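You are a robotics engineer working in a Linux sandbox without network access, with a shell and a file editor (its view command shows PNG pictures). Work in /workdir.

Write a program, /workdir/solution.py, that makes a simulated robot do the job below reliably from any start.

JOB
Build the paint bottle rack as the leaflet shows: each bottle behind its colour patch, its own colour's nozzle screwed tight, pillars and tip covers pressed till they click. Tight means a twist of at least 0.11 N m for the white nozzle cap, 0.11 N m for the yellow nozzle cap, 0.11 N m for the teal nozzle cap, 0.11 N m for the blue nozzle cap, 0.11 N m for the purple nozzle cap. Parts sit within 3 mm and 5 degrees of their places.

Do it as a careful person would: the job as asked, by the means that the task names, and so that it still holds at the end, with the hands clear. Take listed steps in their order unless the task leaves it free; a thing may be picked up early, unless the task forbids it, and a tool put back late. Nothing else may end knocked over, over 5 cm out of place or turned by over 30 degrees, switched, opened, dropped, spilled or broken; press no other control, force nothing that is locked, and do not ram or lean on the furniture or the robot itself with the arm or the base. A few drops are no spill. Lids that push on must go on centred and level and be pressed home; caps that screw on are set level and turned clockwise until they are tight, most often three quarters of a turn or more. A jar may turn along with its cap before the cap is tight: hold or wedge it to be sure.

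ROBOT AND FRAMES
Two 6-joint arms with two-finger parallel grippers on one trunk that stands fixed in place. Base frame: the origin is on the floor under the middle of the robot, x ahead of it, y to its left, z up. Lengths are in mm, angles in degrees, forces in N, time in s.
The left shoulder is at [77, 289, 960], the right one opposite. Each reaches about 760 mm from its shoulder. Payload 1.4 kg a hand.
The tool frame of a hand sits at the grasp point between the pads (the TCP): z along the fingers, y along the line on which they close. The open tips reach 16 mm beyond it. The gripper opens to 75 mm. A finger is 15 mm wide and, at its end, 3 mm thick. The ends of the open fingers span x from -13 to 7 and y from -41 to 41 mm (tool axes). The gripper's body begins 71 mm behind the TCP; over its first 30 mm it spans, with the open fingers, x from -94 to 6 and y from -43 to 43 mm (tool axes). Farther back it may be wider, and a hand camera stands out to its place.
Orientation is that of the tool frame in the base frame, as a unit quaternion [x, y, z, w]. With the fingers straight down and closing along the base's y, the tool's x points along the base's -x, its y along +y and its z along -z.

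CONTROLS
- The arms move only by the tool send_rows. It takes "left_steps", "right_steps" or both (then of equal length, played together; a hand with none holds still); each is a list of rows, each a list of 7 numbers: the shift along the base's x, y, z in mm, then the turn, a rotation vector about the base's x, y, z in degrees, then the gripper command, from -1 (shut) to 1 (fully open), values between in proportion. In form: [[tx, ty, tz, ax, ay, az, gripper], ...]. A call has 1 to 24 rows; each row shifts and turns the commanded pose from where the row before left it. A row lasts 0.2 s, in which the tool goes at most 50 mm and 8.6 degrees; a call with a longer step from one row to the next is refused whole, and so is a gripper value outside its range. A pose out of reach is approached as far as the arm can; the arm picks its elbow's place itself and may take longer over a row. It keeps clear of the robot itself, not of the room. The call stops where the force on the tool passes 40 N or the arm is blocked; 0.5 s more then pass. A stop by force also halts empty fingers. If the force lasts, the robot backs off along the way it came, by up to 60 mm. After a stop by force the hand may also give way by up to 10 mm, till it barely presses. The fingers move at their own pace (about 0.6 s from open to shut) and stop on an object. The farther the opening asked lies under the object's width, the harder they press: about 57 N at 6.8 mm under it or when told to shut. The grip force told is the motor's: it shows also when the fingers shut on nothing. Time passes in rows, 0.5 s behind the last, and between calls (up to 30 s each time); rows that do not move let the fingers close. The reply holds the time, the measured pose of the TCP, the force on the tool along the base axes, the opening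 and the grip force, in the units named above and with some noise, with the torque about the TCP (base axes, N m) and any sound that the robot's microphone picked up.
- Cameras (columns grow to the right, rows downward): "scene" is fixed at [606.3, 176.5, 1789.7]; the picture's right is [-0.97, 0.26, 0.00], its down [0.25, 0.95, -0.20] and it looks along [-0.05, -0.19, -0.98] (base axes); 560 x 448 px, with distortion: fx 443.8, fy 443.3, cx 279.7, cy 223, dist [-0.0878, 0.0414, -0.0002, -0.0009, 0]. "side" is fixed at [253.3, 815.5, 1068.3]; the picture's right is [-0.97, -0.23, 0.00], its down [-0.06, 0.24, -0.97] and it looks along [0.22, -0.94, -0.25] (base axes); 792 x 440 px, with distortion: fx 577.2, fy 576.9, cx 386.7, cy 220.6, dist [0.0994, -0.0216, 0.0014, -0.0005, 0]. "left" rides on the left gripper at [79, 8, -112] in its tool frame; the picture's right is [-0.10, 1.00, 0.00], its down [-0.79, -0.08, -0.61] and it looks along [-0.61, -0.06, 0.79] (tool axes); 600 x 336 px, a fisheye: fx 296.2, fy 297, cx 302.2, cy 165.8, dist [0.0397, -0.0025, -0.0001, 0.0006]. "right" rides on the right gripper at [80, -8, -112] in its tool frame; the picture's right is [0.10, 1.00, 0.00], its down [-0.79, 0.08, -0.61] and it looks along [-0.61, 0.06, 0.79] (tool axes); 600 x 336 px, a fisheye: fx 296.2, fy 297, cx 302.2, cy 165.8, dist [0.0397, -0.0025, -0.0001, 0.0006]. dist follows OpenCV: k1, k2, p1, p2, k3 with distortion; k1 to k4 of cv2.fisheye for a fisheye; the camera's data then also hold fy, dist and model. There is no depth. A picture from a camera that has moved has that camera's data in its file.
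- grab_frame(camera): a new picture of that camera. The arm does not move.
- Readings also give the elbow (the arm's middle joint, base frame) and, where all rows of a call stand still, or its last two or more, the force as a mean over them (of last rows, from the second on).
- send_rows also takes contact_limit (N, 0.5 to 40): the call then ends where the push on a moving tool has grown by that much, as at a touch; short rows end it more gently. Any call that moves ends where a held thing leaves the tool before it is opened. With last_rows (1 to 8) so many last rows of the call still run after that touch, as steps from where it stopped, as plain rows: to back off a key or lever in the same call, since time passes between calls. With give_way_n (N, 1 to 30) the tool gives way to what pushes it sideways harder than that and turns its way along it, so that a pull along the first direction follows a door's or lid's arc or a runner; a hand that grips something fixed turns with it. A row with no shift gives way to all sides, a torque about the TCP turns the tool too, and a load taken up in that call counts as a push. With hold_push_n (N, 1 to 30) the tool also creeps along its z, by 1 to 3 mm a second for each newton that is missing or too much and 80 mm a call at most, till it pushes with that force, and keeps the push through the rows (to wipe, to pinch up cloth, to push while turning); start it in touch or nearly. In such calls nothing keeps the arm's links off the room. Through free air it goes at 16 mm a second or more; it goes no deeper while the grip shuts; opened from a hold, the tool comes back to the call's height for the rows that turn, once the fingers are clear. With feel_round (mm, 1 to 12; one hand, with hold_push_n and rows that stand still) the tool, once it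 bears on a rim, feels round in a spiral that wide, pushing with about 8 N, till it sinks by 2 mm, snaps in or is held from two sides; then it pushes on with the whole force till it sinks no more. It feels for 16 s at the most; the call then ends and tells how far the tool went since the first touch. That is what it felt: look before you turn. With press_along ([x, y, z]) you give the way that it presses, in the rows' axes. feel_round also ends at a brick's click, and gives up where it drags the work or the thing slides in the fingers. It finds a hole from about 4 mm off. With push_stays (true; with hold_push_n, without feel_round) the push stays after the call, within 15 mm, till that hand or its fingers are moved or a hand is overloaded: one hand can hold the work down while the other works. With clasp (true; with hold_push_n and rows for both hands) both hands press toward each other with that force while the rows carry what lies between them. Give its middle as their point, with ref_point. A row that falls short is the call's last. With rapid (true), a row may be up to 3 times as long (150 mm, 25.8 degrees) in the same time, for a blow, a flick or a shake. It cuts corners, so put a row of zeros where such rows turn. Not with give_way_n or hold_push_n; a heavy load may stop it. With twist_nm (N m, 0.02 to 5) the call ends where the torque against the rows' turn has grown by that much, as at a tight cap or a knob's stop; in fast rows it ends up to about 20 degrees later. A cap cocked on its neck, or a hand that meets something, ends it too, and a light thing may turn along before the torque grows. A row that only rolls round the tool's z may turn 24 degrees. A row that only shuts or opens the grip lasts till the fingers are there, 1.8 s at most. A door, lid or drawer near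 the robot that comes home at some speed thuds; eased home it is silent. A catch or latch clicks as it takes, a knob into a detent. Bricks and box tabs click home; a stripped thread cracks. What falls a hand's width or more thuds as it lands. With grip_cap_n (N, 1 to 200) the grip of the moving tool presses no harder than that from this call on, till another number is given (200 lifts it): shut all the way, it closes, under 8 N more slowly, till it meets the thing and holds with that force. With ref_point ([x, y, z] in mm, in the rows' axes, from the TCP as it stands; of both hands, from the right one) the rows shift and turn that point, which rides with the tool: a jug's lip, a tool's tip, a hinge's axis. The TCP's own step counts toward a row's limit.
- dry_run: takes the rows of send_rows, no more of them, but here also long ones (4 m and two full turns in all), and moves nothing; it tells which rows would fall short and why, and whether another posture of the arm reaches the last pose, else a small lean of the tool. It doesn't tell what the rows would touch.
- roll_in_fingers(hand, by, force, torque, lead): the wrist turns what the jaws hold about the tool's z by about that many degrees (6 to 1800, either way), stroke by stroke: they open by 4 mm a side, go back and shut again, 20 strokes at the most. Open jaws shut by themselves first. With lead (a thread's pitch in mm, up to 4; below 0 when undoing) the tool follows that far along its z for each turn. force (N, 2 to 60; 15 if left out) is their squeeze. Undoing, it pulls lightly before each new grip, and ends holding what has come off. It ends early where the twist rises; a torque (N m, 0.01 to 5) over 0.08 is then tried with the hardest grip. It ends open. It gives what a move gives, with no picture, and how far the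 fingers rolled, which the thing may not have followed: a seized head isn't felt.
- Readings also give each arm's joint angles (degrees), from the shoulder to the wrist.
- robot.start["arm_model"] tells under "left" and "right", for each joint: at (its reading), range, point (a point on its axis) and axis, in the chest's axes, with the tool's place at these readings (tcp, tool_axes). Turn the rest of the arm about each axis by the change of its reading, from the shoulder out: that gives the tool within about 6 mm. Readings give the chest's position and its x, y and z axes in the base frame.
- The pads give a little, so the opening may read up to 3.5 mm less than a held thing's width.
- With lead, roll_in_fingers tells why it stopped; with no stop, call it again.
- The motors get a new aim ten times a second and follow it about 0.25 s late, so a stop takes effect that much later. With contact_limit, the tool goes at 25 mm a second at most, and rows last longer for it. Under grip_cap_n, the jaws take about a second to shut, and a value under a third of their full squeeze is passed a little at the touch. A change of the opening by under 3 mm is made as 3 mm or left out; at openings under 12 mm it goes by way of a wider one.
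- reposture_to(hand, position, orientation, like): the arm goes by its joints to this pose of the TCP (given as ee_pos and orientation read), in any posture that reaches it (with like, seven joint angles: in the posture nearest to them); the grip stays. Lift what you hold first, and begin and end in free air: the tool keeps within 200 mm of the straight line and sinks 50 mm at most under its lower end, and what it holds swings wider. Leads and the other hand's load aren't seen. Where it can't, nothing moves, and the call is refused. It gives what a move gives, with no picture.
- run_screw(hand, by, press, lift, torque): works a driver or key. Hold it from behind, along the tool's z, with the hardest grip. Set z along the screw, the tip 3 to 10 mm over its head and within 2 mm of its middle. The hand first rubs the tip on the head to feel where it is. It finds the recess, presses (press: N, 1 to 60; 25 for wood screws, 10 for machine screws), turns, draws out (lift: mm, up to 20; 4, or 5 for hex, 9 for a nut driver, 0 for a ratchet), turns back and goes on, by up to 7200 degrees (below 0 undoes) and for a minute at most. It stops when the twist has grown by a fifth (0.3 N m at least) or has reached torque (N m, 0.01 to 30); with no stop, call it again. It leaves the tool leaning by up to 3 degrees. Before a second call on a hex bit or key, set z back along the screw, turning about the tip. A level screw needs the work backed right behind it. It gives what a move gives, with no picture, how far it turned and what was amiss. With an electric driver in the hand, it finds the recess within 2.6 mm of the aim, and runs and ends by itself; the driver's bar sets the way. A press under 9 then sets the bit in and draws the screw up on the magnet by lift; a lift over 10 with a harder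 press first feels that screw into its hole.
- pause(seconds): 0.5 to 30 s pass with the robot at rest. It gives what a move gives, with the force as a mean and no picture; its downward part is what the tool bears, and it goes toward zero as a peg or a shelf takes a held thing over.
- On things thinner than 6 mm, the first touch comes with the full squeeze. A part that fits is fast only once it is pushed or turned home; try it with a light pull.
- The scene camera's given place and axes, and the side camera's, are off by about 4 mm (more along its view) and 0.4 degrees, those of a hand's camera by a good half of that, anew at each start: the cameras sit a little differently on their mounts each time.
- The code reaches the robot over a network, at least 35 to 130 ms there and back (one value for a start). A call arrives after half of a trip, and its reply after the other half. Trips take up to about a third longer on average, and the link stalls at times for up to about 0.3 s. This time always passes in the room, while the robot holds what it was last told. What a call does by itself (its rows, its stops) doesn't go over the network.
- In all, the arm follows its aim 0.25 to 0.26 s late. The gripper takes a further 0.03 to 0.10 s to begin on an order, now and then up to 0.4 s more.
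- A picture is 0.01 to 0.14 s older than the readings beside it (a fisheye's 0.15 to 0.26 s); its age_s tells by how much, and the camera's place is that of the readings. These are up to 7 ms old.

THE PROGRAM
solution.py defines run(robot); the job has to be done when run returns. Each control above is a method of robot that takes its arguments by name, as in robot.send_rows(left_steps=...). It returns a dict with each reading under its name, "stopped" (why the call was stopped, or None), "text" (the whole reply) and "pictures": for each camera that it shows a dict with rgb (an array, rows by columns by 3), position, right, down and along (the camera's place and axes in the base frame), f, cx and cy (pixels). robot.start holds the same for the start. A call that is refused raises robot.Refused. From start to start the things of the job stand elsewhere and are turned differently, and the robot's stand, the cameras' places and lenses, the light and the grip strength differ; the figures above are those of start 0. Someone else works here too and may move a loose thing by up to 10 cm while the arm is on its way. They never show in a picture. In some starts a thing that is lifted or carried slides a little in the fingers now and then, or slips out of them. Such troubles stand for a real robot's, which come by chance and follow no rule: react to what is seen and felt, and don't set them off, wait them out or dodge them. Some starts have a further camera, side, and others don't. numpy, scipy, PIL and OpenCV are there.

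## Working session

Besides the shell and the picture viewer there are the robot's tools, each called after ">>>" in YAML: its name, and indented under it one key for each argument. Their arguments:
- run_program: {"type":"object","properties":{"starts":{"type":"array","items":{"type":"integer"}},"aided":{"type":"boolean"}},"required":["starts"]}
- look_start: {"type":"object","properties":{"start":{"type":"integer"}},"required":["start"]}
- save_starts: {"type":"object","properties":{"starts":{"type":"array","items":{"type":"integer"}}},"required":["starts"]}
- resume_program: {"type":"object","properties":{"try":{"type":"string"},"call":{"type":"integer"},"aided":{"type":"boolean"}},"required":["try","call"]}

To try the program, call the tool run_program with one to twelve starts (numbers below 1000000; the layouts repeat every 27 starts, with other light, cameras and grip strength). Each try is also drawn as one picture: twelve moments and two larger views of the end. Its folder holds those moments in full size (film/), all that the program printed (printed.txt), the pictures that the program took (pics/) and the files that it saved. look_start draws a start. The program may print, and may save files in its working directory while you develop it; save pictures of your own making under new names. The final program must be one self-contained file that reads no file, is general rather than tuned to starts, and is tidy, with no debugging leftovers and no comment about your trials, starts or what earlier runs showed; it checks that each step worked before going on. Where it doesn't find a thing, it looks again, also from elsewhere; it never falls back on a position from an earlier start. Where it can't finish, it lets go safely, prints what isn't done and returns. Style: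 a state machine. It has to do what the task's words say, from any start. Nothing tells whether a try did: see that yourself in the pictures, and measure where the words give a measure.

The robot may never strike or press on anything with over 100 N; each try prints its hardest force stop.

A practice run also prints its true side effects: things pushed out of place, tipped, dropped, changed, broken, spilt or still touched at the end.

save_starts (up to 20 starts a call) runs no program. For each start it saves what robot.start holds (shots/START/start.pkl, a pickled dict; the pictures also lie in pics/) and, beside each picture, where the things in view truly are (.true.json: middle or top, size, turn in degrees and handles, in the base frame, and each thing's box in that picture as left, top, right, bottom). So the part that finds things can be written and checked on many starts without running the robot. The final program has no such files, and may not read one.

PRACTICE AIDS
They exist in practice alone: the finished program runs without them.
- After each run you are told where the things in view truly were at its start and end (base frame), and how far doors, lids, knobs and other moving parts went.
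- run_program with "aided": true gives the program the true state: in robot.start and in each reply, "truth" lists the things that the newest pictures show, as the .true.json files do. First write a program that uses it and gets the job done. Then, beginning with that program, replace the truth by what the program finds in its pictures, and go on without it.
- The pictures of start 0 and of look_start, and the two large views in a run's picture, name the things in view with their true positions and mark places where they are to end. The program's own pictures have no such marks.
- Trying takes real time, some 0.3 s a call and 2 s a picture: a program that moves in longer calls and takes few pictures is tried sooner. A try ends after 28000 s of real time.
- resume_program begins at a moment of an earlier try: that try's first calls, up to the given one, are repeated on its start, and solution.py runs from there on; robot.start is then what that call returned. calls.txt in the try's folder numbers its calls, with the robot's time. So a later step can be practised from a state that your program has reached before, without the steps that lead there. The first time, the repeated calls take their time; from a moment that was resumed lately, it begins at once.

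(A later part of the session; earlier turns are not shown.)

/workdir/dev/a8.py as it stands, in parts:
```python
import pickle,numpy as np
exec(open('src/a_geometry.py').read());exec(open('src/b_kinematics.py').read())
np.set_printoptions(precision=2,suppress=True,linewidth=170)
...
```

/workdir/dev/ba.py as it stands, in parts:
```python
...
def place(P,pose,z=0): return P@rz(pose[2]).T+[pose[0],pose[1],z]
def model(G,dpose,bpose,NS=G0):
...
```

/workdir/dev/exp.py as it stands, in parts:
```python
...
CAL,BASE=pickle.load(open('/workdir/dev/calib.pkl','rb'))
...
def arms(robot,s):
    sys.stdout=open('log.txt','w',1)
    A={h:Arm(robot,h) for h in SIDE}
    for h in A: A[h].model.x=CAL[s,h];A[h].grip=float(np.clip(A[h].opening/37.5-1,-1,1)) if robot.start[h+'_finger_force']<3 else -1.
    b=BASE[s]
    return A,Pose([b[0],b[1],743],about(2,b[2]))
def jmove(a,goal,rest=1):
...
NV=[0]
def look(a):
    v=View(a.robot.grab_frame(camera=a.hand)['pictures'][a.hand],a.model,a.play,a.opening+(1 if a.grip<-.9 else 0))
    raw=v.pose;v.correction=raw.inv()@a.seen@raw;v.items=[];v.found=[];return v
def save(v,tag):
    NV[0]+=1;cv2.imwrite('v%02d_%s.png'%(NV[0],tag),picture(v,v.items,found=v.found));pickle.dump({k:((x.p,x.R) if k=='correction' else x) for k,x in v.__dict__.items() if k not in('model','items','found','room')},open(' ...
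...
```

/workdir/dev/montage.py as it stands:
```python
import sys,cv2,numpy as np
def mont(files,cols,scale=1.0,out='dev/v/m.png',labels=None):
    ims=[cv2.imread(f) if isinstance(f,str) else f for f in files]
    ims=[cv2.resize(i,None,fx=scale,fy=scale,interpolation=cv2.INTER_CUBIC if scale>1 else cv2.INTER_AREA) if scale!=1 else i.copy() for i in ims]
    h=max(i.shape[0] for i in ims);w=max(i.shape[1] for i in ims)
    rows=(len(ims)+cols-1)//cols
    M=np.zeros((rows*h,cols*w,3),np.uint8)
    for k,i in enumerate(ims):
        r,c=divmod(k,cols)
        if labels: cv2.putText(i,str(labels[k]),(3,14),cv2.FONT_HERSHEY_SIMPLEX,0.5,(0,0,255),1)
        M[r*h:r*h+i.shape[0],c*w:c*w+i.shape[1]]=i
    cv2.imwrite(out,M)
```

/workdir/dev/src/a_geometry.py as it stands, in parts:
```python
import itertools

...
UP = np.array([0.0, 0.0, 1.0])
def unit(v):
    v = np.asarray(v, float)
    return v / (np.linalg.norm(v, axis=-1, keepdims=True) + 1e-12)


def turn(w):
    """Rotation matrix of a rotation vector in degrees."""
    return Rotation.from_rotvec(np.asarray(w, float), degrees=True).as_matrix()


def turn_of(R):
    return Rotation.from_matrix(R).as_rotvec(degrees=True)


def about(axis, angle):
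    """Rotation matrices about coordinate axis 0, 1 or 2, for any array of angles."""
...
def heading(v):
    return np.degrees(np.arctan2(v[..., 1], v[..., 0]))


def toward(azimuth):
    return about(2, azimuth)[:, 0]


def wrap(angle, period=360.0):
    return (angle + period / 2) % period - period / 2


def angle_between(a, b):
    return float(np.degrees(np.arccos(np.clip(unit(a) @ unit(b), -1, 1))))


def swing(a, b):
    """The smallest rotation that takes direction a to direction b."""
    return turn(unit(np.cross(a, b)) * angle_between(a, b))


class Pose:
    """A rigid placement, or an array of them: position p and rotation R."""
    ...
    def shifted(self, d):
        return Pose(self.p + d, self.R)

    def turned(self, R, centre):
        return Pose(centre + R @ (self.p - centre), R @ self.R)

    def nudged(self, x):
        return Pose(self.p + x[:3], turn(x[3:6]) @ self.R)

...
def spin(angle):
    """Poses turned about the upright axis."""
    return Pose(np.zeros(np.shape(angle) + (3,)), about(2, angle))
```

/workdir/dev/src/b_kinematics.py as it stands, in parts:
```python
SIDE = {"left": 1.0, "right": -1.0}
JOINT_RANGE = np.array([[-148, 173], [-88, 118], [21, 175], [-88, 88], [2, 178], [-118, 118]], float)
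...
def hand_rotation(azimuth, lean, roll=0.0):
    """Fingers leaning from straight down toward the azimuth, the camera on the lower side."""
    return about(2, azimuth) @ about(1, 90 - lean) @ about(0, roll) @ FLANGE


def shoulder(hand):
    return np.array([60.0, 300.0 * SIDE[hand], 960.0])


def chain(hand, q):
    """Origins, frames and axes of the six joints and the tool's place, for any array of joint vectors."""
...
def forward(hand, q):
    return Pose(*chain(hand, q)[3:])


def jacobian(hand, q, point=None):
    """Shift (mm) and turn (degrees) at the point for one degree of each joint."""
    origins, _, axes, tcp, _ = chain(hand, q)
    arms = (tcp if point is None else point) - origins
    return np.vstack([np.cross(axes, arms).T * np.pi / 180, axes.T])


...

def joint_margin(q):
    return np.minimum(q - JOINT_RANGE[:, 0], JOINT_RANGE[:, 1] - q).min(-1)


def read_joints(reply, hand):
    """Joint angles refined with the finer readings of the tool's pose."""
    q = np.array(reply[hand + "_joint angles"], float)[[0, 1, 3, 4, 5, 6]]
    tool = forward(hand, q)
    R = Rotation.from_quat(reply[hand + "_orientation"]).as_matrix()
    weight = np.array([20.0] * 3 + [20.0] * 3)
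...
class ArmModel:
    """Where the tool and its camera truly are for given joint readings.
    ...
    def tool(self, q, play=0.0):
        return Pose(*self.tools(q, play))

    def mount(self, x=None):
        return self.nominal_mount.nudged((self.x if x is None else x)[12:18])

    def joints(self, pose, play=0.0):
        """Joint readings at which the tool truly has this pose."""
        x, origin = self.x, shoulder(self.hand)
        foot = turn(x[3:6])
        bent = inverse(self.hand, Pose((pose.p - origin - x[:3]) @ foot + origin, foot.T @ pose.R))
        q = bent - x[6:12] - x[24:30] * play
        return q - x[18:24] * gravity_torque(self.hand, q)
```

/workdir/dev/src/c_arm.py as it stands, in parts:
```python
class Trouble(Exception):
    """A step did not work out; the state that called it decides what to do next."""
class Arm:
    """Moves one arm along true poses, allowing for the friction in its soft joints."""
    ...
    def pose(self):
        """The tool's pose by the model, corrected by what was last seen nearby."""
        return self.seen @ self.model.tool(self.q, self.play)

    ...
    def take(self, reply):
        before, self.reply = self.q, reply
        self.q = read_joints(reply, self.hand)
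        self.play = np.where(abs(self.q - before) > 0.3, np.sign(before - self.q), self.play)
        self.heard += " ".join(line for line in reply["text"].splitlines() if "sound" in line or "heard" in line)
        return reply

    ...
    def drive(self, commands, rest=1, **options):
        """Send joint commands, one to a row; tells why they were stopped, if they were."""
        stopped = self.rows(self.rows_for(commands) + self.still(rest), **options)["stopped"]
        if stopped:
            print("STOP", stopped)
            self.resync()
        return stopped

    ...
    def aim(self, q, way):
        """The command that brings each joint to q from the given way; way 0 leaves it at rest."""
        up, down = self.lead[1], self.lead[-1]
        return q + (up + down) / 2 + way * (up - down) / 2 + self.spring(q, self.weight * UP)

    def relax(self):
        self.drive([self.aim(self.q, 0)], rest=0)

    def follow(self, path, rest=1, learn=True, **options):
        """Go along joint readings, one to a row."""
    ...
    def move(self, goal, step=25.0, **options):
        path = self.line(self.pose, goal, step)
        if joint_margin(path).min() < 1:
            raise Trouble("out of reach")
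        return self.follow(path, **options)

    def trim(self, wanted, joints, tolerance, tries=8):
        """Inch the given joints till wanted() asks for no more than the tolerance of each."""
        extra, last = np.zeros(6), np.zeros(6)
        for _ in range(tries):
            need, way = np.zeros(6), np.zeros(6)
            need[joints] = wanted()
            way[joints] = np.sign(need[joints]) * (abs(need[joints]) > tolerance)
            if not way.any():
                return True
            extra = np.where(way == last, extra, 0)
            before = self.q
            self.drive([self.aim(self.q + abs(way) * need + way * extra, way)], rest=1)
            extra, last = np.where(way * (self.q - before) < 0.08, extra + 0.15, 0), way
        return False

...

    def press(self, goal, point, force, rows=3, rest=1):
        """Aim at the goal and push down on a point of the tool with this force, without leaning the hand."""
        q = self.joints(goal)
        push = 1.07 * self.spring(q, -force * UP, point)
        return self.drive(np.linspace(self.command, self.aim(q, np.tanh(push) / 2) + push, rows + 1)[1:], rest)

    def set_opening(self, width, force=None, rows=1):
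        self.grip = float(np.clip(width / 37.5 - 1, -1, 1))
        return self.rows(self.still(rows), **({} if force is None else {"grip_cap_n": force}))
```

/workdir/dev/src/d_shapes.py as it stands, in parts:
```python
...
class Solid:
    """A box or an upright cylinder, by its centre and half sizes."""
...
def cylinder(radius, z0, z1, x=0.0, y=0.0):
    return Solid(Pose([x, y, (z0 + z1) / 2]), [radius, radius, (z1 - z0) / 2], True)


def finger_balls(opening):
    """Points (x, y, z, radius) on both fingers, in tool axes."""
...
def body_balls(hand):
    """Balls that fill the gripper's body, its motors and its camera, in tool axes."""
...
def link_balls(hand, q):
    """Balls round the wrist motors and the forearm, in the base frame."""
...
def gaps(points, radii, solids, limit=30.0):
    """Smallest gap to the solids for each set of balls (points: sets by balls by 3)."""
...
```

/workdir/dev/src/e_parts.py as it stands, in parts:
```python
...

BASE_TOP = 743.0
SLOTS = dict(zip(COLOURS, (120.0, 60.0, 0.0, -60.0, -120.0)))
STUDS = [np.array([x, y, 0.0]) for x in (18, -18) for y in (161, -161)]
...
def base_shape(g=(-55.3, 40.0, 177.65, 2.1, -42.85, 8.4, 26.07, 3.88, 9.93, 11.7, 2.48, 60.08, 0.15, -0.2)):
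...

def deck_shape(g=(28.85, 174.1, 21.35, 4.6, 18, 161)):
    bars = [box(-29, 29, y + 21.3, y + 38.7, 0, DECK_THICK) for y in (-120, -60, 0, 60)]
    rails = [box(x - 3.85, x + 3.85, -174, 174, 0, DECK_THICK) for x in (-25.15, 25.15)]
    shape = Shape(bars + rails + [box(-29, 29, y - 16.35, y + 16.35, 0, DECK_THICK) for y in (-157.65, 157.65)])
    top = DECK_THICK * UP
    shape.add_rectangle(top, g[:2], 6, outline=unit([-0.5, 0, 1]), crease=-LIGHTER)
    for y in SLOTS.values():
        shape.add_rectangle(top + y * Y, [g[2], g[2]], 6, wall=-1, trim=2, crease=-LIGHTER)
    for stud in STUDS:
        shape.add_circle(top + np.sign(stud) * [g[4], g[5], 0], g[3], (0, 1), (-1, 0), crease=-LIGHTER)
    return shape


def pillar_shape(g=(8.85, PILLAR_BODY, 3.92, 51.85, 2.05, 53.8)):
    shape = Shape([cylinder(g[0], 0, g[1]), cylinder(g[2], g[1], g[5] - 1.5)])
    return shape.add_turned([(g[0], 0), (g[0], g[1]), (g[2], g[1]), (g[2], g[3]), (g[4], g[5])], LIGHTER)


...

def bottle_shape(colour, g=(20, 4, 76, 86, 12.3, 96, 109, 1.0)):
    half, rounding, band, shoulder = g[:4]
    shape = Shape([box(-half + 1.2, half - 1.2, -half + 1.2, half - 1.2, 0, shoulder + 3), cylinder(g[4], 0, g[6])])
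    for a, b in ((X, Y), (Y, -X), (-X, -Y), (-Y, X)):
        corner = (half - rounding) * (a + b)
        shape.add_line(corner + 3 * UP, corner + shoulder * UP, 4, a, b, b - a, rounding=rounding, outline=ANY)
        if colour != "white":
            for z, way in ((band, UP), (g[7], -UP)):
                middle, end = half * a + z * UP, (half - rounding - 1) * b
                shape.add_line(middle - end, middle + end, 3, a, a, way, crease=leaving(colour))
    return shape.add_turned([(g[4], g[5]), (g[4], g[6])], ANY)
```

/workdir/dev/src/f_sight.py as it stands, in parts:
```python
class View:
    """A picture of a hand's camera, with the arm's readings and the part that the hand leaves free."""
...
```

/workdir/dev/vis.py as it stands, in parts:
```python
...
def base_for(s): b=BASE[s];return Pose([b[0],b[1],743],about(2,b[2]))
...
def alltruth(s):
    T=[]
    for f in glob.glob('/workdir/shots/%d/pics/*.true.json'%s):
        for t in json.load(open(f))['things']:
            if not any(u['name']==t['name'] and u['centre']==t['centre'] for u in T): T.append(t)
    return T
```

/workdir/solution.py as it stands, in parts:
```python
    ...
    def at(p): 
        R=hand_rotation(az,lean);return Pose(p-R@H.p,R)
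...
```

```bash
cd /workdir/dev/src; python3 - <<'E'
import re
s=open('e_parts.py').read()
s=s.replace("BASE_TOP = 743.0","BASE_TOP = 742.6")
s=s.replace("g=(20, 4, 76, 86, 12.3, 96, 109, 1.0)","g=(19.6, 4.6, 78.2, 86, 11.65, 95.8, 108.8, 2.5)")
s=s.replace("box(-half + 1.2, half - 1.2, -half + 1.2, half - 1.2, 0, shoulder + 3), cylinder(g[4], 0, g[6])]","box(-half + 1.2, half - 1.2, -half + 1.2, half - 1.2, 0, shoulder + 3), cylinder(g[4], shoulder, g[6])]")
open('e_parts.py','w').write(s)
s=open('b_kinematics.py').read()
s=s.replace('''def joint_margin(q):
    return np.minimum(q - JOINT_RANGE[:, 0], JOINT_RANGE[:, 1] - q).min(-1)
''','''def joint_margin(q):
    return np.minimum(q - JOINT_RANGE[:, 0], JOINT_RANGE[:, 1] - q).min(-1)


def freedom(q):
    """How far the arm is from its limits: degrees for the joints, millimetres of spare reach for the elbow."""
    spare = 515.5 - 516.2 * np.cos(np.radians(q[..., 2] - 13.8) / 2)
    return np.minimum(np.minimum(joint_margin(q), spare), 76 - abs(q[..., 4] - 90))
''')
open('b_kinematics.py','w').write(s)
E
cat > g_table.py <<'E'
TIP = np.array([1.25, 0.0, 11.0])
PITCH_STEP = 7.5


class Kind:
    """A sort of part: its size, and the ways to hold it as poses of the tool in the part's frame.

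    A way to hold has a pitch (the hand's lean when the part stands), the height of the fingertips on
    the part, and the depth by which they reach past its axis. Fitting asks for a pitch in a certain range.
    """

    def __init__(self, name, shape, radius, length, pitches, heights, depths, fitting, spins, slack, rise, lifts=(0,)):
        self.name, self.shape, self.radius, self.length = name, shape, radius, length
        self.spins, self.slack, self.rise = np.arange(0, 360, spins), slack, rise
        self.is_round = spins < 90
        grid = np.meshgrid(np.arange(pitches[0], pitches[1] + 1, PITCH_STEP), heights, depths, lifts, indexing="ij")
        self.per_pitch = grid[0][0].size
        self.pitch, height, depth, side = (g.ravel() for g in grid)
        R = hand_rotation(0, self.pitch)
        self.tools = Pose(np.stack([depth * np.sign(self.pitch + 0.1), side, height], -1) - R @ TIP, R)
        self.hold_cost = 0.1 * abs(height - heights[0]) + 0.3 * abs(depth - depths[0])
        low, best, high = fitting
        self.fitting_cost = np.where((low <= self.pitch) & (self.pitch <= high), ((self.pitch - best) / 12) ** 2, np.inf)

    def resting(self, x, y, yaw, tilt):
        """The pose of such a part on the table, standing (tilt 0), lying (90) or on its head (180)."""
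        R = about(2, yaw) @ about(1, tilt)
        height = self.radius if tilt == 90 else self.length / 2
        return Pose([x, y, TABLE + height] - R[:, 2] * self.length / 2, R)


PILLAR = Kind("pillar", pillar_shape, 8.85, 53.8, (-135, 142), (23, 29), (3.5, 0), (22, 42, 60), 15, 18, 30)
DECK = Kind("deck", deck_shape, 8.7, 8.0, (0, 60), (8,), (0,), (7, 35, 60), 180, 20, 35, (-30, 30))
BOTTLE = Kind("bottle", bottle_shape, 20.0, 108.8, (0, 75), (68, 73), (0, -6), (15, 45, 70), 90, 14, 62)
CAP = Kind("cap", cap_shape, 15.3, 42.5, (-135, 142), (8.5,), (3.5, 0), (37, 55, 75), 15, 16, 30)
COVER = Kind("cover", cover_shape, 6.7, 19.2, (-135, 142), (10,), (1.5, -0.5, -2), (30, 48, 75), 15, 18, 30)


class Thing:
    """One part: where it is, and whether it has been fitted."""

    def __init__(self, kind, colour, pose):
        self.kind, self.colour, self.pose = kind, colour, pose
        self.shape = kind.shape(colour)
        self.fitted = False

    def __str__(self):
        return self.kind.name if self.kind in (PILLAR, DECK) else f"{self.colour} {self.kind.name}"

    @property
    def centre(self):
        return self.pose(UP * self.kind.length / 2)

    @property
    def tilt(self):
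        return 90 * round(angle_between(self.pose.R[:, 2], UP) / 90)

    def solids(self, pose=None):
        return [solid.at(pose or self.pose) for solid in self.shape.solids]

    def balls(self):
        """Points that stand for the part in checks of clearance, in its own frame."""
        points = self.shape.ridges[:, :3]
        points = np.vstack([points, points * [1, 1, 0]])
        return np.c_[points[::1 + len(points) // 50], np.zeros(len(points[::1 + len(points) // 50]))]


class Table:
    """Everything known about the table: the base, the parts, and what else is in the way."""

    def __init__(self, base):
        self.base, self.base_shape = base, base_shape()
        self.things, self.known_ground = [], []
        leaflet = base @ Pose([62, 10, TABLE - BASE_TOP], about(1, 30))
        self.fixtures = [box(0, 25, -215, 215, 0, 275).at(leaflet), box(-200, 140, -420, 420, 0, 900)]

    def of(self, kind, colour=None):
        return [thing for thing in self.things if thing.kind is kind and colour in (None, thing.colour)]

    def solids(self, *without):
        solids = [solid.at(self.base) for solid in self.base_shape.solids] + self.fixtures
        return solids + [solid for thing in self.things if thing not in without for solid in thing.solids()]

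    def free_spots(self, thing):
        """Clear places among those where parts have stood, the roomiest first."""
        hull = cv2.convexHull(np.float32(self.known_ground))
        grid = np.mgrid[200:700:15, -420:420:15].reshape(2, -1).T.astype(float)
        grid = grid[[cv2.pointPolygonTest(hull, tuple(point), True) > 10 for point in grid]]
        points = np.c_[grid, np.full(len(grid), TABLE + 10)]
        room = gaps(points[:, None], np.zeros(1), self.solids(thing), 60.0)
        distance = np.min([np.linalg.norm(grid - shoulder(hand)[:2], axis=1) for hand in SIDE], 0)
        score = np.where(room > 28 + thing.kind.radius / 2, room - 0.1 * abs(distance - 400) - 0.04 * abs(grid[:, 1]), -np.inf)
        while score.max() > -np.inf:
            spot = grid[score.argmax()]
            score[np.linalg.norm(grid - spot, axis=1) < 70] = -np.inf
            yield spot
E
cat > h_plans.py <<'E'
def clearance(hand, q, tools, opening, solids, load=None):
    """Room round the hand, its load and the forearm for an array of tool poses.

    The fingers and the load are known more exactly than the rest, so their room counts threefold.
    """
    low, high = tools.p.min(0) - 330, tools.p.max(0) + 330
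    solids = [s for s in solids if s.distance(tools.p).min() < 330]
    fingers, body = finger_balls(opening), body_balls(hand)
    if load is not None:
        fingers = np.vstack([fingers, load])
    groups = [(*link_balls(hand, q), 1), (tools(body[:, :3]), body[:, 3], 1), (tools(fingers[:, :3]), fingers[:, 3], 3)]
    room = np.min([worth * ((points[..., 2] - radii).min(-1) - TABLE) for points, radii, worth in groups], 0)
    for points, radii, worth in groups:
        open_ = room > 0
        room[open_] = np.minimum(room[open_], worth * gaps(points[open_], radii, solids, 30.0 / worth))
    return room


def pose_costs(arm, tools, opening, solids, rise, least_freedom=3.0):
    """Cost of each of an array of tool poses that are reached from above; infinite where one is not possible."""
    q = arm.model.joints(tools)
    free = np.minimum(freedom(q), freedom(arm.model.joints(tools.shifted(rise * UP))))
    costs, room = np.full(len(q), np.inf), np.full(len(q), 30.0)
    usable = free > least_freedom
    for height in (0, rise / 2, rise):
        if usable.any():
            found = clearance(arm.hand, q[usable], tools[usable].shifted(height * UP), opening, solids)
            room[usable] = np.minimum(room[usable], found)
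            usable &= room > 4
    costs[usable] = (12 / room[usable]) ** 2 + 10 / free[usable] + ((q[usable, 4] - 90) / 45) ** 2 + (q[usable, 5] / 120) ** 2
    return costs


class Options:
    """For each way to hold a part that rests in a pose: the best pose of one arm's tool, and its cost."""

    def __init__(self, arm, kind, pose, solids, fitting=False):
        spins = kind.spins if abs(pose.R[2, 2]) > 0.7 else level_spins(pose)
        frames = pose @ spin(spins)
        tools = Pose(frames.p[:, None], frames.R[:, None]) @ kind.tools
        flat = Pose(tools.p.reshape(-1, 3), tools.R.reshape(-1, 3, 3))
        extra = kind.fitting_cost if fitting else kind.hold_cost
        wanted = np.tile(np.isfinite(extra), len(spins))
        opening = 2 * kind.radius + kind.slack * (0.5 if fitting else 1)
        costs = np.full(len(wanted), np.inf)
        costs[wanted] = pose_costs(arm, flat[wanted], opening, solids, kind.rise if fitting else HOVER, 7.0 if fitting else 3.0)
        if fitting:
            costs += ((arm.model.joints(flat)[:, 4] - 90) / 25) ** 2
        costs = costs.reshape(len(spins), -1) + extra
        self.costs = costs.min(0)
        self.tools = tools[costs.argmin(0), np.arange(costs.shape[1])]

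    def allow_tipping(self, kind):
        """Let the part be set down one step of pitch off level, from where it tips into place."""
        costs, tools = self.costs.copy(), self.tools[np.arange(len(self.costs))]
        for shift in (-kind.per_pitch, kind.per_pitch):
            other = np.clip(np.arange(len(costs)) + shift, 0, len(costs) - 1)
            better = self.costs[other] + 2.5 < costs
            costs[better] = self.costs[other][better] + 2.5
            tools.p[better], tools.R[better] = self.tools.p[other][better], self.tools.R[other][better]
        tipping = copy.copy(self)
        tipping.costs, tipping.tools = costs, tools
        return tipping


def level_spins(pose):
    """The two turns about a lying part's axis that make the fingers close level."""
    return np.degrees(np.arctan2(pose.R[2, 1], pose.R[2, 0])) + np.array([0.0, 180.0])


HOVER = 45.0
LEG_COST = 7.0


class Leg:
    """One carry: the arm, its tool's pose where it takes the part and where it lets go, and the part's pose there."""

    def __init__(self, arm, take, give, goal, is_last, cost):
        self.arm, self.take, self.give, self.goal, self.is_last, self.cost = arm, take, give, goal, is_last, cost


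class Stop:
    """A pose in which a part rests on its way, with each arm's options there and the best leg onward."""

    def __init__(self, arms, kind, pose, solids, is_last=False):
        self.pose, self.is_last = pose, is_last
        self.take = {arm: Options(arm, kind, pose, solids, is_last) for arm in arms}
        tips = kind.is_round and not is_last
        self.give = {arm: options.allow_tipping(kind) if tips else options for arm, options in self.take.items()}
        self.leg, self.cost = None, 0.0 if is_last else np.inf

    def consider(self, other):
        for arm, options in self.take.items():
            costs = options.costs + other.give[arm].costs + other.cost + LEG_COST
            hold = costs.argmin()
            if costs[hold] < self.cost:
                self.cost = costs[hold]
                self.leg = Leg(arm, options.tools[hold], other.give[arm].tools[hold], other.pose, other.is_last, self.cost)


def plan_leg(arms, table, thing, goals, solids):
    """The next leg of the cheapest way from where a part rests to one of the goals, by up to two stops on the table."""
    kind = thing.kind
    start = Stop(arms, kind, thing.pose, solids)
    if not any(np.isfinite(options.costs).any() for options in start.take.values()):
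        return None
    ends = [Stop(arms, kind, goal, solids, True) for goal in goals]
    stops = []
    for end in ends:
        start.consider(end)
    for count, spot in enumerate(table.free_spots(thing)):
        if start.cost < 2 * LEG_COST + 5 + 5 * count or count == 8 or kind is DECK:
            break
        poses = [kind.resting(*spot, yaw, 0) for yaw in ([0] if kind.is_round else range(0, 90, 15))]
        poses += [kind.resting(*spot, yaw, 90) for yaw in range(0, 360, 30) if kind.is_round]
        stops += [Stop(arms, kind, pose, solids) for pose in poses]
        for others in (ends, stops):
            for stop, other in itertools.product(stops, others):
                stop.consider(other)
        for stop in stops:
            start.consider(stop)
    return start.leg
E
sed -i 's/^import itertools/import copy\nimport itertools/' a_geometry.py
sed -i 's/def deck_shape(g=/def deck_shape(colour=None, g=/; s/def pillar_shape(g=/def pillar_shape(colour=None, g=/' e_parts.py
cd /workdir; sed -i 's/\[a-f\]_\*/[a-y]_*/' dev/exp.py; sed -i 's/b\[1\],743\]/b[1],742.6]/' dev/exp.py dev/vis.py
cat >> dev/vis.py <<'E'
KN={'pillar':'PILLAR','deck':'DECK','bottle':'BOTTLE','cap':'CAP','cover':'COVER'}
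def thing_of(t):
    kind=globals()[KN[t['name'].split()[-1]]];c=t['centre']
    if kind is DECK: return Thing(kind,'wood',Pose([c[0],c[1],t['foot_top_z'][0]],about(2,wrap(t['yaw']+90,180))))
    return Thing(kind,'dark' if kind is PILLAR else t['name'].split()[0],kind.resting(c[0],c[1],t['yaw'],t['tilt']))
def table_of(T,B=None):
    things=[thing_of(t) for t in T];d=[t for t in things if t.kind is DECK][0]
    tb=Table(B or Pose([d.pose.p[0]+198,d.pose.p[1],BASE_TOP]));tb.things=things
    tb.fixtures.append(box(-45,45,-150,150,-14,0).at(d.pose));tb.known_ground=[t.centre[:2] for t in things]+[p[:2] for p in d.pose([[-29,170,0],[-29,-170,0]])];return tb
E
cat > dev/c2.py <<'E'
exec(open('dev/exp.py').read())
class FA:
    def __init__(s,h): s.hand=h;s.model=ArmModel(h)
A=[FA(h) for h in SIDE]
def desc(R): 
    z=R[:,2];az=heading(-R[:,1])+90;return '%d/%d'%(wrap(az),np.degrees(np.arctan2(z@toward(az),-z[2])))
for s in map(int,sys.argv[1:]):
    tb=table_of(alltruth(s));B=tb.base;t0=time.time();out=[]
    def do(ths,goals):
        best=None
        for th in ths:
            l=plan_leg(A,tb,th,goals(th),tb.solids(th))
            if l and (best is None or l.cost<best[0].cost): best=l,th
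        if not best: out.append('FAIL %s'%[str(t) for t in ths]);th=ths[0];th.pose=goals(th)[0];th.fitted=True;return
        l,th=best;o='%s[%d]'%(th.colour[0]+th.kind.name[:3],l.cost)
        for k in range(5):
            o+=' %s%s>%s%s'%(l.arm.hand[0],desc(l.take.R),desc(l.give.R),'' if l.is_last else 'UL'[int(l.goal.R[2,2]<.5)]);th.pose=l.goal
            if l.is_last: break
            l=plan_leg(A,tb,th,goals(th),tb.solids(th))
        th.fitted=True;out.append(o)
    loose=lambda k:[t for t in tb.of(k) if not t.fitted]
    for st in STUDS: do(sorted(loose(PILLAR),key=lambda t:abs(t.centre[1]-B(st)[1]))[:2],lambda t:[B@Pose(st)])
    do(loose(DECK),lambda t:[B@Pose([0,0,42])])
    while loose(BOTTLE): do(loose(BOTTLE),lambda t:[B@Pose([0,SLOTS[t.colour],0])])
    while loose(CAP): do(loose(CAP)[:1],lambda t:[B@Pose([0,SLOTS[t.colour],95])])
    while loose(COVER): do(loose(COVER)[:1],lambda t:[B@Pose([0,SLOTS[t.colour],121])])
    print(s,'%.0fs'%(time.time()-t0),' | '.join(out),flush=True)
E
python3 dev/c2.py 0 1
```

```text
0 14s dpil[8] l-33/37>0/37 | dpil[24] r26/52>-90/-37U r15/45>15/45 | dpil[7] l-3/37>-15/37 | dpil[25] r-7/52>-90/-37U r0/37>15/37 | FAIL ['deck'] | wbot[8] l7/45>0/45 | ybot[8] l7/45>0/45 | tbot[9] l21/45>0/45 | bbot[10] l0/52>0/52 | pbot[16] l5/67>0/67 | wcap[9] r-102/-29>45/60 | FAIL ['yellow cap'] | FAIL ['teal cap'] | wcov[11] r-3/52>45/52 | ycov[10] r-3/52>30/52 | tcov[9] r8/45>30/45
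1 21s dpil[26] l5/52>-90/-37U l30/37>-15/37 | dpil[16] r105/-29>15/60 | dpil[28] r20/0>-90/0L r-90/-37>45/52 | dpil[30] l33/0>-90/0L l-90/-29>-45/60 | wdec[15] r-1/15>0/14 | ybot[9] l-29/37>0/37 | bbot[9] l23/37>0/37 | wbot[10] l56/37>0/37 | tbot[11] l-70/37>0/37 | pbot[11] l27/45>0/45 | wcap[19] r48/22>90/22L r-90/-29>45/60 | FAIL ['yellow cap'] | FAIL ['teal cap'] | FAIL ['white cover'] | FAIL ['yellow cover'] | tcov[10] r14/45>30/45
```

```bash
cd /workdir; sed -i 's/(0, 60), (8,), (0,)/(0, 60), (9.5,), (0,)/' dev/src/g_table.py
python3 - <<'E'
s=open('dev/c2.py').read()
s=s.replace("out.append('FAIL %s'%[str(t) for t in ths]);","out.append('FAIL %s'%[(str(t),why(t,goals(t)[0])) for t in ths]);")
s=s.replace("    def do(","""    def why(t,g):
        S=tb.solids(t);v=t.centre[:2]-[60,-300]
        return '%s r%d/%s'%(B.inv()(t.centre)[:2].round(),np.linalg.norm(v),'%d'%wrap(heading(t.pose.R[:,2])-heading(v)) if t.tilt else 'U'),[int(np.isfinite(Options(a,t.kind,p,SS,f).costs).sum()) for p,f,SS in ((t.pose,False,S),(t.pose,False,[]),(g,True,S)) for a in A]
    def do(""")
s=s.replace("th.fitted=True;out.append(o)","th.fitted=True;out.append(o if V else o.split()[0])").replace("def desc","V=len(sys.argv)<5\ndef desc")
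open('dev/c2.py','w').write(s)
E
(python3 dev/c2.py $(seq 0 13) > dev/v/o1.txt &  python3 dev/c2.py $(seq 14 26) > dev/v/o2.txt; wait); cat dev/v/o1.txt dev/v/o2.txt | python3 -c "
import sys,re
for l in sys.stdin:
    p=l.strip().split(' | ');print(p[0].split()[0],p[0].split()[1],[x for x in p if 'FAIL' in x or (re.search(r'\[(\d+)\]',x) and int(re.search(r'\[(\d+)\]',x).group(1))>32)])"
```

```text
0 14s ["FAIL [('yellow cap', ('[ 180. -217.] r721/-174', [0, 0, 0, 0, 12, 10]))]", "FAIL [('teal cap', ('[  98. -206.] r641/72', [0, 0, 0, 0, 12, 12]))]"]
1 21s ["FAIL [('yellow cap', ('[  14. -144.] r452/-107', [0, 0, 4, 40, 12, 12]))]", "FAIL [('teal cap', ('[ 240. -170.] r666/0', [0, 0, 0, 4, 12, 12]))]", "FAIL [('white cover', ('[  70. -189.] r495/-84', [0, 0, 0, 28, 21, 20]))]", "FAIL [('yellow cover', ('[ 110. -152.] r543/U', [0, 0, 0, 36, 21, 21]))]"]
2 28s ['dpil[33]', 'dpil[39]']
3 24s ["FAIL [('pillar', ('[-16. 208.] r708/-31', [0, 0, 17, 0, 16, 24]))]"]
4 31s []
5 26s ["FAIL [('yellow cap', ('[ 222. -206.] r666/-125', [0, 0, 0, 0, 12, 12]))]"]
6 29s ["FAIL [('white cap', ('[ 154. -255.] r623/-152', [0, 0, 0, 4, 12, 12]))]", "FAIL [('yellow cover', ('[  20. -169.] r493/-30', [0, 0, 0, 8, 21, 21]))]"]
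7 22s ["FAIL [('yellow cap', ('[ 153. -281.] r679/-22', [0, 0, 0, 2, 12, 12]))]"]
8 12s ["FAIL [('pillar', ('[-79.  65.] r539/53', [0, 0, 21, 11, 0, 24]))]"]
9 25s ["FAIL [('teal cap', ('[  94. -227.] r635/72', [0, 0, 0, 0, 12, 10]))]"]
10 32s ['dpil[35]', 'dpil[34]', "FAIL [('white cap', ('[  99. -292.] r691/170', [0, 0, 0, 0, 12, 0]))]"]
11 26s ['dpil[38]', 'ycov[36]']
12 33s ['dpil[36]']
13 26s ["FAIL [('blue bottle', ('[106. 179.] r751/U', [0, 0, 34, 4, 32, 32]))]"]
14 28s ['dpil[35]', "FAIL [('yellow cover', ('[   4. -196.] r528/-4', [0, 0, 0, 6, 15, 18]))]"]
15 30s []
16 16s ["FAIL [('pillar', ('[  28. -209.] r565/156', [0, 0, 0, 10, 12, 24]))]", "FAIL [('white cap', ('[  88. -290.] r612/-121', [0, 0, 0, 0, 12, 6]))]"]
17 27s ["FAIL [('yellow cap', ('[ 208. -307.] r679/105', [0, 0, 0, 0, 12, 12]))]"]
18 35s ["FAIL [('teal cap', ('[ 133. -250.] r553/116', [0, 0, 0, 18, 12, 12]))]"]
19 29s ["FAIL [('teal cap', ('[ 139. -244.] r639/155', [0, 0, 0, 4, 12, 11]))]"]
20 41s ["FAIL [('teal cap', ('[ 125. -275.] r593/-92', [0, 0, 0, 0, 12, 12]))]"]
21 27s ["FAIL [('teal cap', ('[  77. -231.] r560/-158', [0, 0, 0, 10, 12, 12]))]", "FAIL [('yellow cover', ('[ 151. -177.] r644/U', [0, 0, 0, 9, 21, 16]))]"]
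22 31s ['22 31s dpil[38]', 'dpil[45]', "FAIL [('white cap', ('[ 109. -292.] r693/-36', [0, 0, 0, 0, 10, 8]))]"]
23 17s ["FAIL [('white cap', ('[  24. -228.] r562/-93', [0, 0, 0, 0, 12, 6]))]", "FAIL [('teal cap', ('[ 202. -292.] r727/-88', [0, 0, 0, 0, 12, 10]))]"]
24 21s ["FAIL [('teal cap', ('[ 110. -305.] r631/-65', [0, 0, 0, 0, 12, 12]))]", 'wcov[34]']
25 28s ['dpil[33]']
26 25s ["FAIL [('yellow cap', ('[ 248. -285.] r718/8', [0, 0, 0, 0, 12, 10]))]"]
```

```bash
cd /workdir/dev/src; python3 - <<'E'
s=open('c_arm.py').read()
a=s.index('    def trim(');b=s.index('    def press(')
s=s[:a]+'''    def miss(self, held, goal):
        """How far a frame that rides with the tool is from the goal, and how each joint changes that."""
        nominal = forward(self.hand, self.q)
        J = jacobian(self.hand, self.q, nominal(held.p))
        return (self.pose @ held).to(goal), np.kron(np.eye(2), self.pose.R @ nominal.R.T) @ J

    def line_up(self, held, goal, weights, gap, tolerance=0.5):
        """Inch the joints till the shoulder alone can lower a held frame through the gap onto the goal."""
        weights = np.r_[1, 1, 1, weights]
        extra, last = np.zeros(6), np.zeros(6)
        for _ in range(10):
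            miss, J = self.miss(held, goal)
            A, b = J * weights[:, None], miss * weights
            for joints, allowed in (([1], tolerance), ([1, 3, 4, 5], 0.7 * tolerance), (range(6), np.inf)):
                need = np.zeros(6)
                need[joints] = np.linalg.solve(A[:, joints].T @ A[:, joints] + 0.02 * np.eye(len(joints)), A[:, joints].T @ b)
                if np.linalg.norm(A @ need - b) < allowed:
                    break
            need[1] += gap / J[2, 1]
            effect = np.linalg.norm(A - np.outer(A[:, 1], A[:, 1] @ A) / (A[:, 1] @ A[:, 1]), axis=0)
            effect[1] = 0.5 * tolerance * abs(J[2, 1]) / (0.4 * gap)
            way = np.sign(need) * (abs(need) * effect > 0.5 * tolerance)
            if not way.any():
                return True
            extra, before = np.where(way == last, extra, 0), self.q
            self.drive([self.aim(self.q + abs(way) * need + way * extra, way)])
            extra, last = np.where(way * (self.q - before) < 0.08, extra + 0.15, 0), way
        return False

    def lower(self, held, goal, beyond):
        """Lower a held frame with the shoulder alone, to the goal's height and some way beyond."""
        miss, J = self.miss(held, goal)
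        shoulder_only = np.eye(6)[1]
        angles = np.linspace(0, (miss[2] - beyond) / J[2, 1], 6)[1:]
        return self.drive([self.aim(self.q + a * shoulder_only, shoulder_only) for a in angles])

'''+s[b:]
s+='''
    def solids(self):
        origins = chain(self.hand, self.q)[0]
        links = [Solid(Pose((a + b) / 2, swing(UP, b - a)), [50, 50, np.linalg.norm(b - a) / 2 + 40], True)
                 for a, b in (origins[1:3], origins[2:4])]
        return links + [box(-94, 100, -50, 50, -240, 16).at(self.pose)]
'''
open('c_arm.py','w').write(s)
s=open('h_plans.py').read()
a=s.index('def clearance');b=s.index('def pose_costs')
s=s[:a]+'''HOVER = 45.0
LEG_COST = 7.0


def clearance(hand, q, tools, opening, solids, load=None, finger_worth=3):
    """Room round the hand, its load and the forearm for an array of tool poses.

    Close to a part that has just been seen, the room round the fingers counts several times over.
    """
    solids = [s for s in solids if s.distance(tools.p).min() < 330]
    fingers, body = finger_balls(opening), body_balls(hand)
    if load is not None:
        fingers = np.vstack([fingers, load])
    groups = [(*link_balls(hand, q), 1), (tools(body[:, :3]), body[:, 3], 1), (tools(fingers[:, :3]), fingers[:, 3], finger_worth)]
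    room = np.min([worth * ((points[..., 2] - radii).min(-1) - TABLE) for points, radii, worth in groups], 0)
    for points, radii, worth in groups:
        free = room > 0
        room[free] = np.minimum(room[free], worth * gaps(points[free], radii, solids, 30.0 / worth))
    return room


def paced(hand, a, b):
    """Joint readings from a to b, one to a row, with a gentle start and end."""
    tools = forward(hand, np.linspace(a, b, 6))
    steps = np.array([tools[i].to(tools[i + 1]) for i in range(5)])
    rows = max(5 * np.linalg.norm(steps[:, :3], axis=1).max() / 42, 5 * np.linalg.norm(steps[:, 3:], axis=1).max() / 7.8)
    count = int(rows + 2)
    speeds = np.minimum(np.minimum(np.arange(count) + 1, count - np.arange(count)) * 0.45, 1)
    return a + np.outer(speeds.cumsum() / speeds.sum(), b - a)


def route(arm, goal, opening, solids, load=None):
    """Joint readings along a short and free way to a pose of the tool."""
    def stations(pose):
        inward = unit((shoulder(arm.hand) - pose.p) * [1, 1, 0])
        shifts = [up * UP + back * inward for up, back in ((40, 0), (80, 10), (130, 40), (180, 100), (20, 70), (90, 110))]
        return [[]] + [[q] for q in (arm.joints(pose.shifted(shift)) for shift in shifts) if freedom(q) > 1]

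    def slack(path):
        path = np.vstack([arm.q, path])
        path = np.vstack([np.linspace(a, b, 3)[:2] for a, b in zip(path, path[1:])] + [path[-1]])
        tools = arm.seen @ Pose(*arm.model.tools(path))
        room = clearance(arm.hand, path, tools, opening, solids, load, 1)
        ends = [0.7 * room[i] - 1 + 0.2 * np.linalg.norm(tools.p - tools.p[i], axis=1) for i in (0, -1)]
        return (room - np.minimum(24, np.minimum(*ends))).min()

    end = arm.joints(goal)
    if joint_margin(end) < 1:
        raise Trouble("out of reach")
    high = arm.joints(Pose(shoulder(arm.hand) + [300, -60 * SIDE[arm.hand], 40], hand_rotation(0, 30)))
    ways = [[arm.q] + a + via + b + [end] for a in stations(arm.pose) for via in ([], [high]) for b in stations(goal)]
    paths = sorted((np.vstack([paced(arm.hand, a, b) for a, b in zip(way, way[1:])]) for way in ways), key=len)
    best, best_slack = None, -8.0
    for path in paths:
        found = slack(path)
        if found > best_slack:
            best, best_slack = path, found
        if found >= 0:
            break
    if best is None:
        raise Trouble("no free way")
    return best


'''+s[b:].replace('HOVER = 45.0\nLEG_COST = 7.0\n\n\n','')
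open('h_plans.py','w').write(s)
E
cat > j_hands.py <<'E'
class Hands:
    """Looking, travelling, taking and setting down: what both arms do for every part."""

    def __init__(self, robot):
        self.robot = robot
        self.arms = [Arm(robot, hand) for hand in SIDE]
        self.table = None
        self.thing = self.held = None

    def other(self, arm):
        return self.arms[1 - self.arms.index(arm)]

    def travel(self, arm, goal, carrying=False):
        solids = self.table.solids(*[self.thing] * carrying) + self.other(arm).solids()
        load = None
        if carrying:
            load = self.thing.balls()
            load[:, :3] = self.held(load[:, :3])
        if np.linalg.norm(goal.p - arm.pose.p) > 120:
            arm.seen = Pose()
        if arm.follow(route(arm, goal, arm.opening, solids, load), rest=2):
            raise Trouble("stopped on the way")

    def park(self, arm):
        side = SIDE[arm.hand]
        goal = Pose([250, 410 * side, 1020], hand_rotation(25 * side, 15))
        if np.linalg.norm(arm.pose.p - goal.p) > 40:
            self.travel(arm, goal)

    def look(self, arm):
        picture = self.robot.grab_frame(camera=arm.hand)["pictures"][arm.hand]
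        view = View(picture, arm.model, arm.play, arm.opening + (arm.grip == -1))
        view.correction = view.pose.inv() @ arm.seen @ view.pose
        return view

    def shift_view(self, arm, view, change):
        """Correct where the arm and its picture are taken to be."""
        arm.seen = change @ arm.seen
        view.correction = view.correction @ view.pose.inv() @ change @ view.pose

    def hiding(self, arm, *without):
        """The solids that may hide things from an arm's camera."""
        if self.held is None:
            return self.table.solids(*without)
        return self.table.solids(self.thing, *without) + self.thing.solids(arm.pose @ self.held)

    def anchor(self, arm, view):
        """Find the camera's true place from the rack's edges in its picture."""
        table = self.table
        marks = [(table.base_shape, table.base, self.hiding(arm)[len(table.base_shape.solids):])]
        marks += [(deck.shape, deck.pose, self.hiding(arm, deck)) for deck in table.of(DECK) if deck.fitted]
        fit = fit_camera(view, marks)
        if fit.count > 30 and fit.support > 0.55:
            self.shift_view(arm, view, fit.camera @ view.pose.inv())
        return fit

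    def refit(self, arm, view, thing, spread=4.0):
        """Measure a resting part anew; what its height seems to be off by is the arm's error."""
        fit = fit_resting(thing, [view], self.hiding(arm, thing), spread, 0.4 if thing.fitted else 1.5)
        if fit.count > 10 and fit.support > 0.55:
            thing.pose = fit.pose.shifted(-fit.x[3] * UP)
            self.shift_view(arm, view, Pose(-fit.x[3] * UP))
            return fit
        raise Trouble(f"the {thing} is not where it was")

    def see_held(self, arm, view):
        fit = fit_held(self.thing, view, self.held)
        if fit.support < 0.5:
            raise Trouble(f"the {self.thing} does not sit in the fingers as it did")
        self.held = fit.pose
        return fit

    def take(self, thing, leg):
        arm, kind = leg.arm, thing.kind
        hold = thing.pose.inv() @ leg.take
        self.park(self.other(arm))
        arm.grip = (2 * kind.radius + kind.slack) / 37.5 - 1
        self.travel(arm, leg.take.shifted(HOVER * UP))
        view = self.look(arm)
        self.anchor(arm, view)
        self.refit(arm, view, thing)
        goal = thing.pose @ hold
        arm.move(goal.shifted(12 * UP), step=12, rest=0)
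        arm.line_up(Pose(TIP), goal @ Pose(TIP), [0.2, 0.2, 0.2], 10, 1.2)
        arm.lower(Pose(TIP), goal @ Pose(TIP), 0)
        before = arm.pose
        arm.set_opening(0, kind.squeeze)
        self.thing, self.held = thing, centred(before.inv() @ thing.pose, kind, hold)
        if abs(arm.opening + 1 - 2 * kind.radius) > 3:
            raise Trouble(f"the fingers did not close on the {thing}")
        arm.weight = kind.weight
        arm.move(arm.pose.shifted(HOVER * UP), step=12, rest=2)
        self.see_held(arm, self.look(arm))

    def let_go(self, arm, rise=HOVER):
        thing = self.thing
        arm.weight = 0.0
        arm.relax()
        arm.set_opening(2 * thing.kind.radius + thing.kind.slack / 2, 200)
        self.thing = self.held = None
        arm.move(arm.pose.shifted(rise * UP), step=10, rest=2)

    def set_down(self, leg):
        """Put the held part on the table, to be taken again in another way."""
        arm, thing = leg.arm, self.thing
        middle = UP * thing.kind.length / 2
        part = Pose(R=leg.give.R) @ self.held
        error = swing(part.R[:, 2], leg.goal.R[:, 2])
        R = turn(np.clip(turn_of(error), -3, 3)) @ leg.give.R
        part = Pose(R=R) @ self.held
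        goal = Pose(np.r_[(leg.goal(middle) - part(middle))[:2], TABLE - thing.kind.lowest(part)], R)
        self.travel(arm, goal.shifted(30 * UP), True)
        view = self.look(arm)
        self.anchor(arm, view)
        arm.move(goal.shifted(8 * UP), step=10, rest=0)
        arm.lower(Pose(), goal, 2)
        part = arm.pose @ self.held
        yaw = heading(part.R[:, 2] if leg.goal.R[2, 2] < 0.5 else part.R[:, 0])
        thing.pose = thing.kind.resting(*part(middle)[:2], yaw, 90 * round(angle_between(leg.goal.R[:, 2], UP) / 90))
        self.let_go(arm)


def centred(held, kind, hold):
    """A part's pose in the tool once the fingers have closed on it and squared it up."""
    grip = (hold(TIP) * [0, 1, 1])
    if kind.is_round:
        R = swing(held.R[:, 2], held.R[:, 2] * [1, 0, 1])
    else:
        R = swing(held.R[:, 1], Y * np.sign(held.R[1, 1]))
    held = held.turned(R, held(grip))
    return held.shifted(-held(grip)[1] * Y)
E
cat >> f_sight.py <<'E'


def fit_camera(view, marks, spread=(3, 3, 3, 0.7, 0.7, 0.7), reaches=(7, 5, 3, 2, 1.5)):
    """Fit the camera's place to marks, each a shape with its known pose and the solids that may hide it."""
    start = view.pose

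    def place(x):
        seen_from = start.nudged(x).inv()
        return [seen_from @ pose for _, pose, _ in marks]

    fit = Fit([(view, shape, solids) for shape, _, solids in marks], place, spread, reaches)
    fit.camera = start.nudged(fit.x)
    return fit


def fit_resting(thing, views, solids, spread, height_spread, reaches=(7, 5, 3, 2, 1.5)):
    """Fit the place and turn of a part that rests on something level."""
    cameras, start, centre = [view.pose.inv() for view in views], thing.pose, thing.centre

    def pose(x):
        return start.turned(about(2, x[2]), centre).shifted(x[[0, 1, 3]])

    fit = Fit([(view, thing.shape, solids) for view in views], lambda x: [camera @ pose(x) for camera in cameras],
              [spread, spread, 2 * spread, height_spread], reaches)
    fit.pose = pose(fit.x)
    return fit


def fit_held(thing, view, held):
    """Fit how a part sits in the fingers; between their flat pads it can only slide and swivel."""
    camera = view.model.mount().inv()

    def pose(x):
        return held.turned(turn(x[3:]), np.array([0, 0, 8.0])).shifted(x[:3])

    fit = Fit([(view, thing.shape, [])], lambda x: [camera @ pose(x)], [1.5, 0.7, 1.5, 0.4, 3, 0.4], (7, 5, 3, 2, 1.5))
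    fit.pose = pose(fit.x)
    return fit
E
python3 - <<'E'
s=open('g_table.py').read()
s=s.replace("slack, rise, lifts=(0,)):","slack, rise, squeeze, weight, lifts=(0,)):").replace("        self.is_round = spins < 90","        self.squeeze, self.weight = squeeze, weight\n        self.is_round = spins < 90")
s=s.replace("15, 18, 30)\nDECK","15, 18, 30, 200, 0.1)\nDECK").replace("20, 35, (-30, 30))","20, 35, 200, 0.5, (-30, 30))").replace("90, 14, 62)","90, 14, 62, 30, 1.0)").replace("15, 16, 30)","15, 16, 30, 200, 0.05)").replace("(30, 48, 75), 15, 18, 30)","(30, 48, 75), 15, 18, 30, 200, 0.0)")
s=s.replace('''    def resting(self''','''    def lowest(self, pose):
        """The height of the lowest point of such a part."""
        return pose(self.shape("white").ridges[:, :3] if self.is_round else np.zeros((1, 3)))[:, 2].min()

    def resting(self''')
open('g_table.py','w').write(s)
E
cat > /workdir/dev/exp2.py <<'E'
exec(open('/workdir/dev/exp.py').read())
_Fit=Fit
class Fit(_Fit):
    def __init__(s,sights,place,*a,**k):
        _Fit.__init__(s,sights,place,*a,**k)
        for (v,sh,_),l,f in zip(sights,place(s.x),s.found):
            if hasattr(v,'items'): v.items.append((sh,l));v.found.append(f)
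def traced(cls,name,fmt):
    fn=getattr(cls,name)
    def w(self,*a,**k):
        r=fn(self,*a,**k);m=fmt(self,a,r)
        if m: print('   ',name,m)
        return r
    setattr(cls,name,w)
ff=lambda s,a,f:'%s n%d s%.2f d%s'%(f.x.round(1),f.count,f.support,f.doubt[:3].round(1))
for n in ('anchor','refit','see_held'): traced(Hands,n,ff)
traced(Arm,'line_up',lambda s,a,r:'%s %s t%.0f'%(r,s.miss(a[0],a[1])[0].round(1),s.reply['time_s']))
traced(Arm,'lower',lambda s,a,r:'%s'%(s.miss(a[0],a[1])[0].round(1)))
traced(Arm,'set_opening',lambda s,a,r:'%s -> %s %s'%(a,s.opening,s.reply[s.hand+'_finger_force']))
traced(Arm,'take',lambda s,a,r:extra(r))
LAST=[]
def flush_views():
    while LAST: save(LAST.pop(),'v')
_look=Hands.look
def _lk(self,arm):
    flush_views();v=_look(self,arm);v.items=[];v.found=[];LAST.append(v);print('  look',NV[0]+1,'t%.0f'%arm.reply['time_s']);return v
Hands.look=_lk
def desc(R): 
    az=heading(-R[:,1])+90;z=R[:,2];return '%d/%d'%(wrap(az+180),np.degrees(np.arctan2(z@toward(az+180),-z[2])))
def setup(robot,s,state=None):
    sys.stdout=open('log.txt','w',1)
    H=Hands(robot)
    for a in H.arms: a.model.x=CAL[s,a.hand].copy();a.grip=float(np.clip(a.opening/37.5-1,-1,1))
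    H.table=table_of(alltruth(s),base_for(s))
    if state:
        for t,(p,R,f) in zip(H.table.things,pickle.load(open(state,'rb'))): t.pose=Pose(p,R);t.fitted=f
    return H
def keep(H,name):
    pickle.dump([(t.pose.p,t.pose.R,t.fitted) for t in H.table.things],open(name+'.pkl','wb'));print('KEEP',name,H.robot.pause(seconds=.5)['time_s'])
def bring(H,things,goals):
    while True:
        legs=[(plan_leg(H.arms,H.table,t,goals(t),H.table.solids(t)),t) for t in things]
        leg,t=min([l for l in legs if l[0]],key=lambda l:l[0].cost);things=[t]
        print('LEG',t,leg.arm.hand,desc(leg.take.R),desc(leg.give.R),leg.is_last,round(leg.cost),leg.goal.p)
        H.take(t,leg)
        if leg.is_last: return leg
        H.set_down(leg)
def upright(part,goal,kind):
    if kind.is_round: return Pose(goal.p,swing(part.R[:,2],UP)@part.R)
    per=kind.spins[1];return goal@spin(per*round(heading((goal.inv()@part).R[:,0])/per))
def hover(H,leg,contact,gap,W,target=None):
    a,t=leg.arm,H.thing
    goal=lambda:upright(leg.give@H.held,leg.goal,t.kind).shifted(contact*UP)
    H.travel(a,(goal()@H.held.inv()).shifted((gap+22)*UP),True)
    for k in range(2):
        if k==0: a.move((goal()@H.held.inv()).shifted((gap+2)*UP),step=8,rest=2)
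        v=H.look(a);H.see_held(a,v);H.anchor(a,v)
        if target: off=target.pose.inv()(leg.goal.p);H.refit(a,v,target,1.5);leg.goal=Pose(target.pose(off),leg.goal.R)
        a.line_up(H.held,goal(),W,gap)
    return goal()
def press_home(H,a,seat,Fs=(3,7,11,14,17,20,23)):
    a.heard=''
    for F in Fs:
        st=a.press(seat@H.held.inv(),H.held.p,F,rest=2);print('  F',F,a.miss(H.held,seat)[0].round(1),a.reply[a.hand+'_mean force'] if a.hand+'_mean force' in a.reply else '')
        if st or a.heard: break
    a.relax()
E
cat > /workdir/solution.py <<'E'
exec(open('/workdir/dev/exp2.py').read())
def run(robot):
  H=setup(robot,int(__import__('os').getcwd().split('start')[-1]));tb=H.table;B=tb.base
  loose=lambda k:[t for t in tb.of(k) if not t.fitted]
  try:
    for st in STUDS:
        leg=bring(H,sorted(loose(PILLAR),key=lambda t:abs(t.centre[1]-B(st)[1]))[:2],lambda t:[B@Pose(st)]);a=leg.arm;t=H.thing
        g=hover(H,leg,11.5,7,[.15,.15,0]);a.lower(H.held,g,6)
        press_home(H,a,g.shifted(-11.5*UP));t.pose=leg.goal;t.fitted=True;H.let_go(a)
    keep(H,'pillars')
    leg=bring(H,loose(DECK),lambda t:[B@Pose([0,0,42])]);a=leg.arm;t=H.thing
    g=hover(H,leg,11.8,7,[.8,.3,2.8]);a.lower(H.held,g,6);H.see_held(a,H.look(a))
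    press_home(H,a,g.shifted(-11.8*UP),(2,4));v=H.look(a);H.see_held(a,v);H.anchor(a,v);print(a.miss(H.held,g.shifted(-11.8*UP))[0])
    t.pose=leg.goal;t.fitted=True;H.let_go(a);v=H.look(a);H.anchor(a,v)
    keep(H,'deck')
    while loose(BOTTLE):
        leg=bring(H,loose(BOTTLE),lambda t:[B@Pose([0,SLOTS[t.colour],0])]);a=leg.arm;t=H.thing
        g=hover(H,leg,50,7,[.3,.3,.5]);a.lower(H.held,g,9)
        a.move(g.shifted(-52*UP)@H.held.inv(),step=7);print('  in',a.miss(H.held,g.shifted(-50*UP))[0].round(1))
        t.pose=g.shifted(-50*UP);t.fitted=True;H.let_go(a);v=H.look(a);H.anchor(a,v);H.refit(a,v,t,1.5)
    keep(H,'bottles')
  except Exception:
    import traceback;traceback.print_exc(file=sys.stdout)
  flush_views()
E
cd /workdir; python3 -c "exec(open('solution.py').read())"
```

```text
(no output)
```

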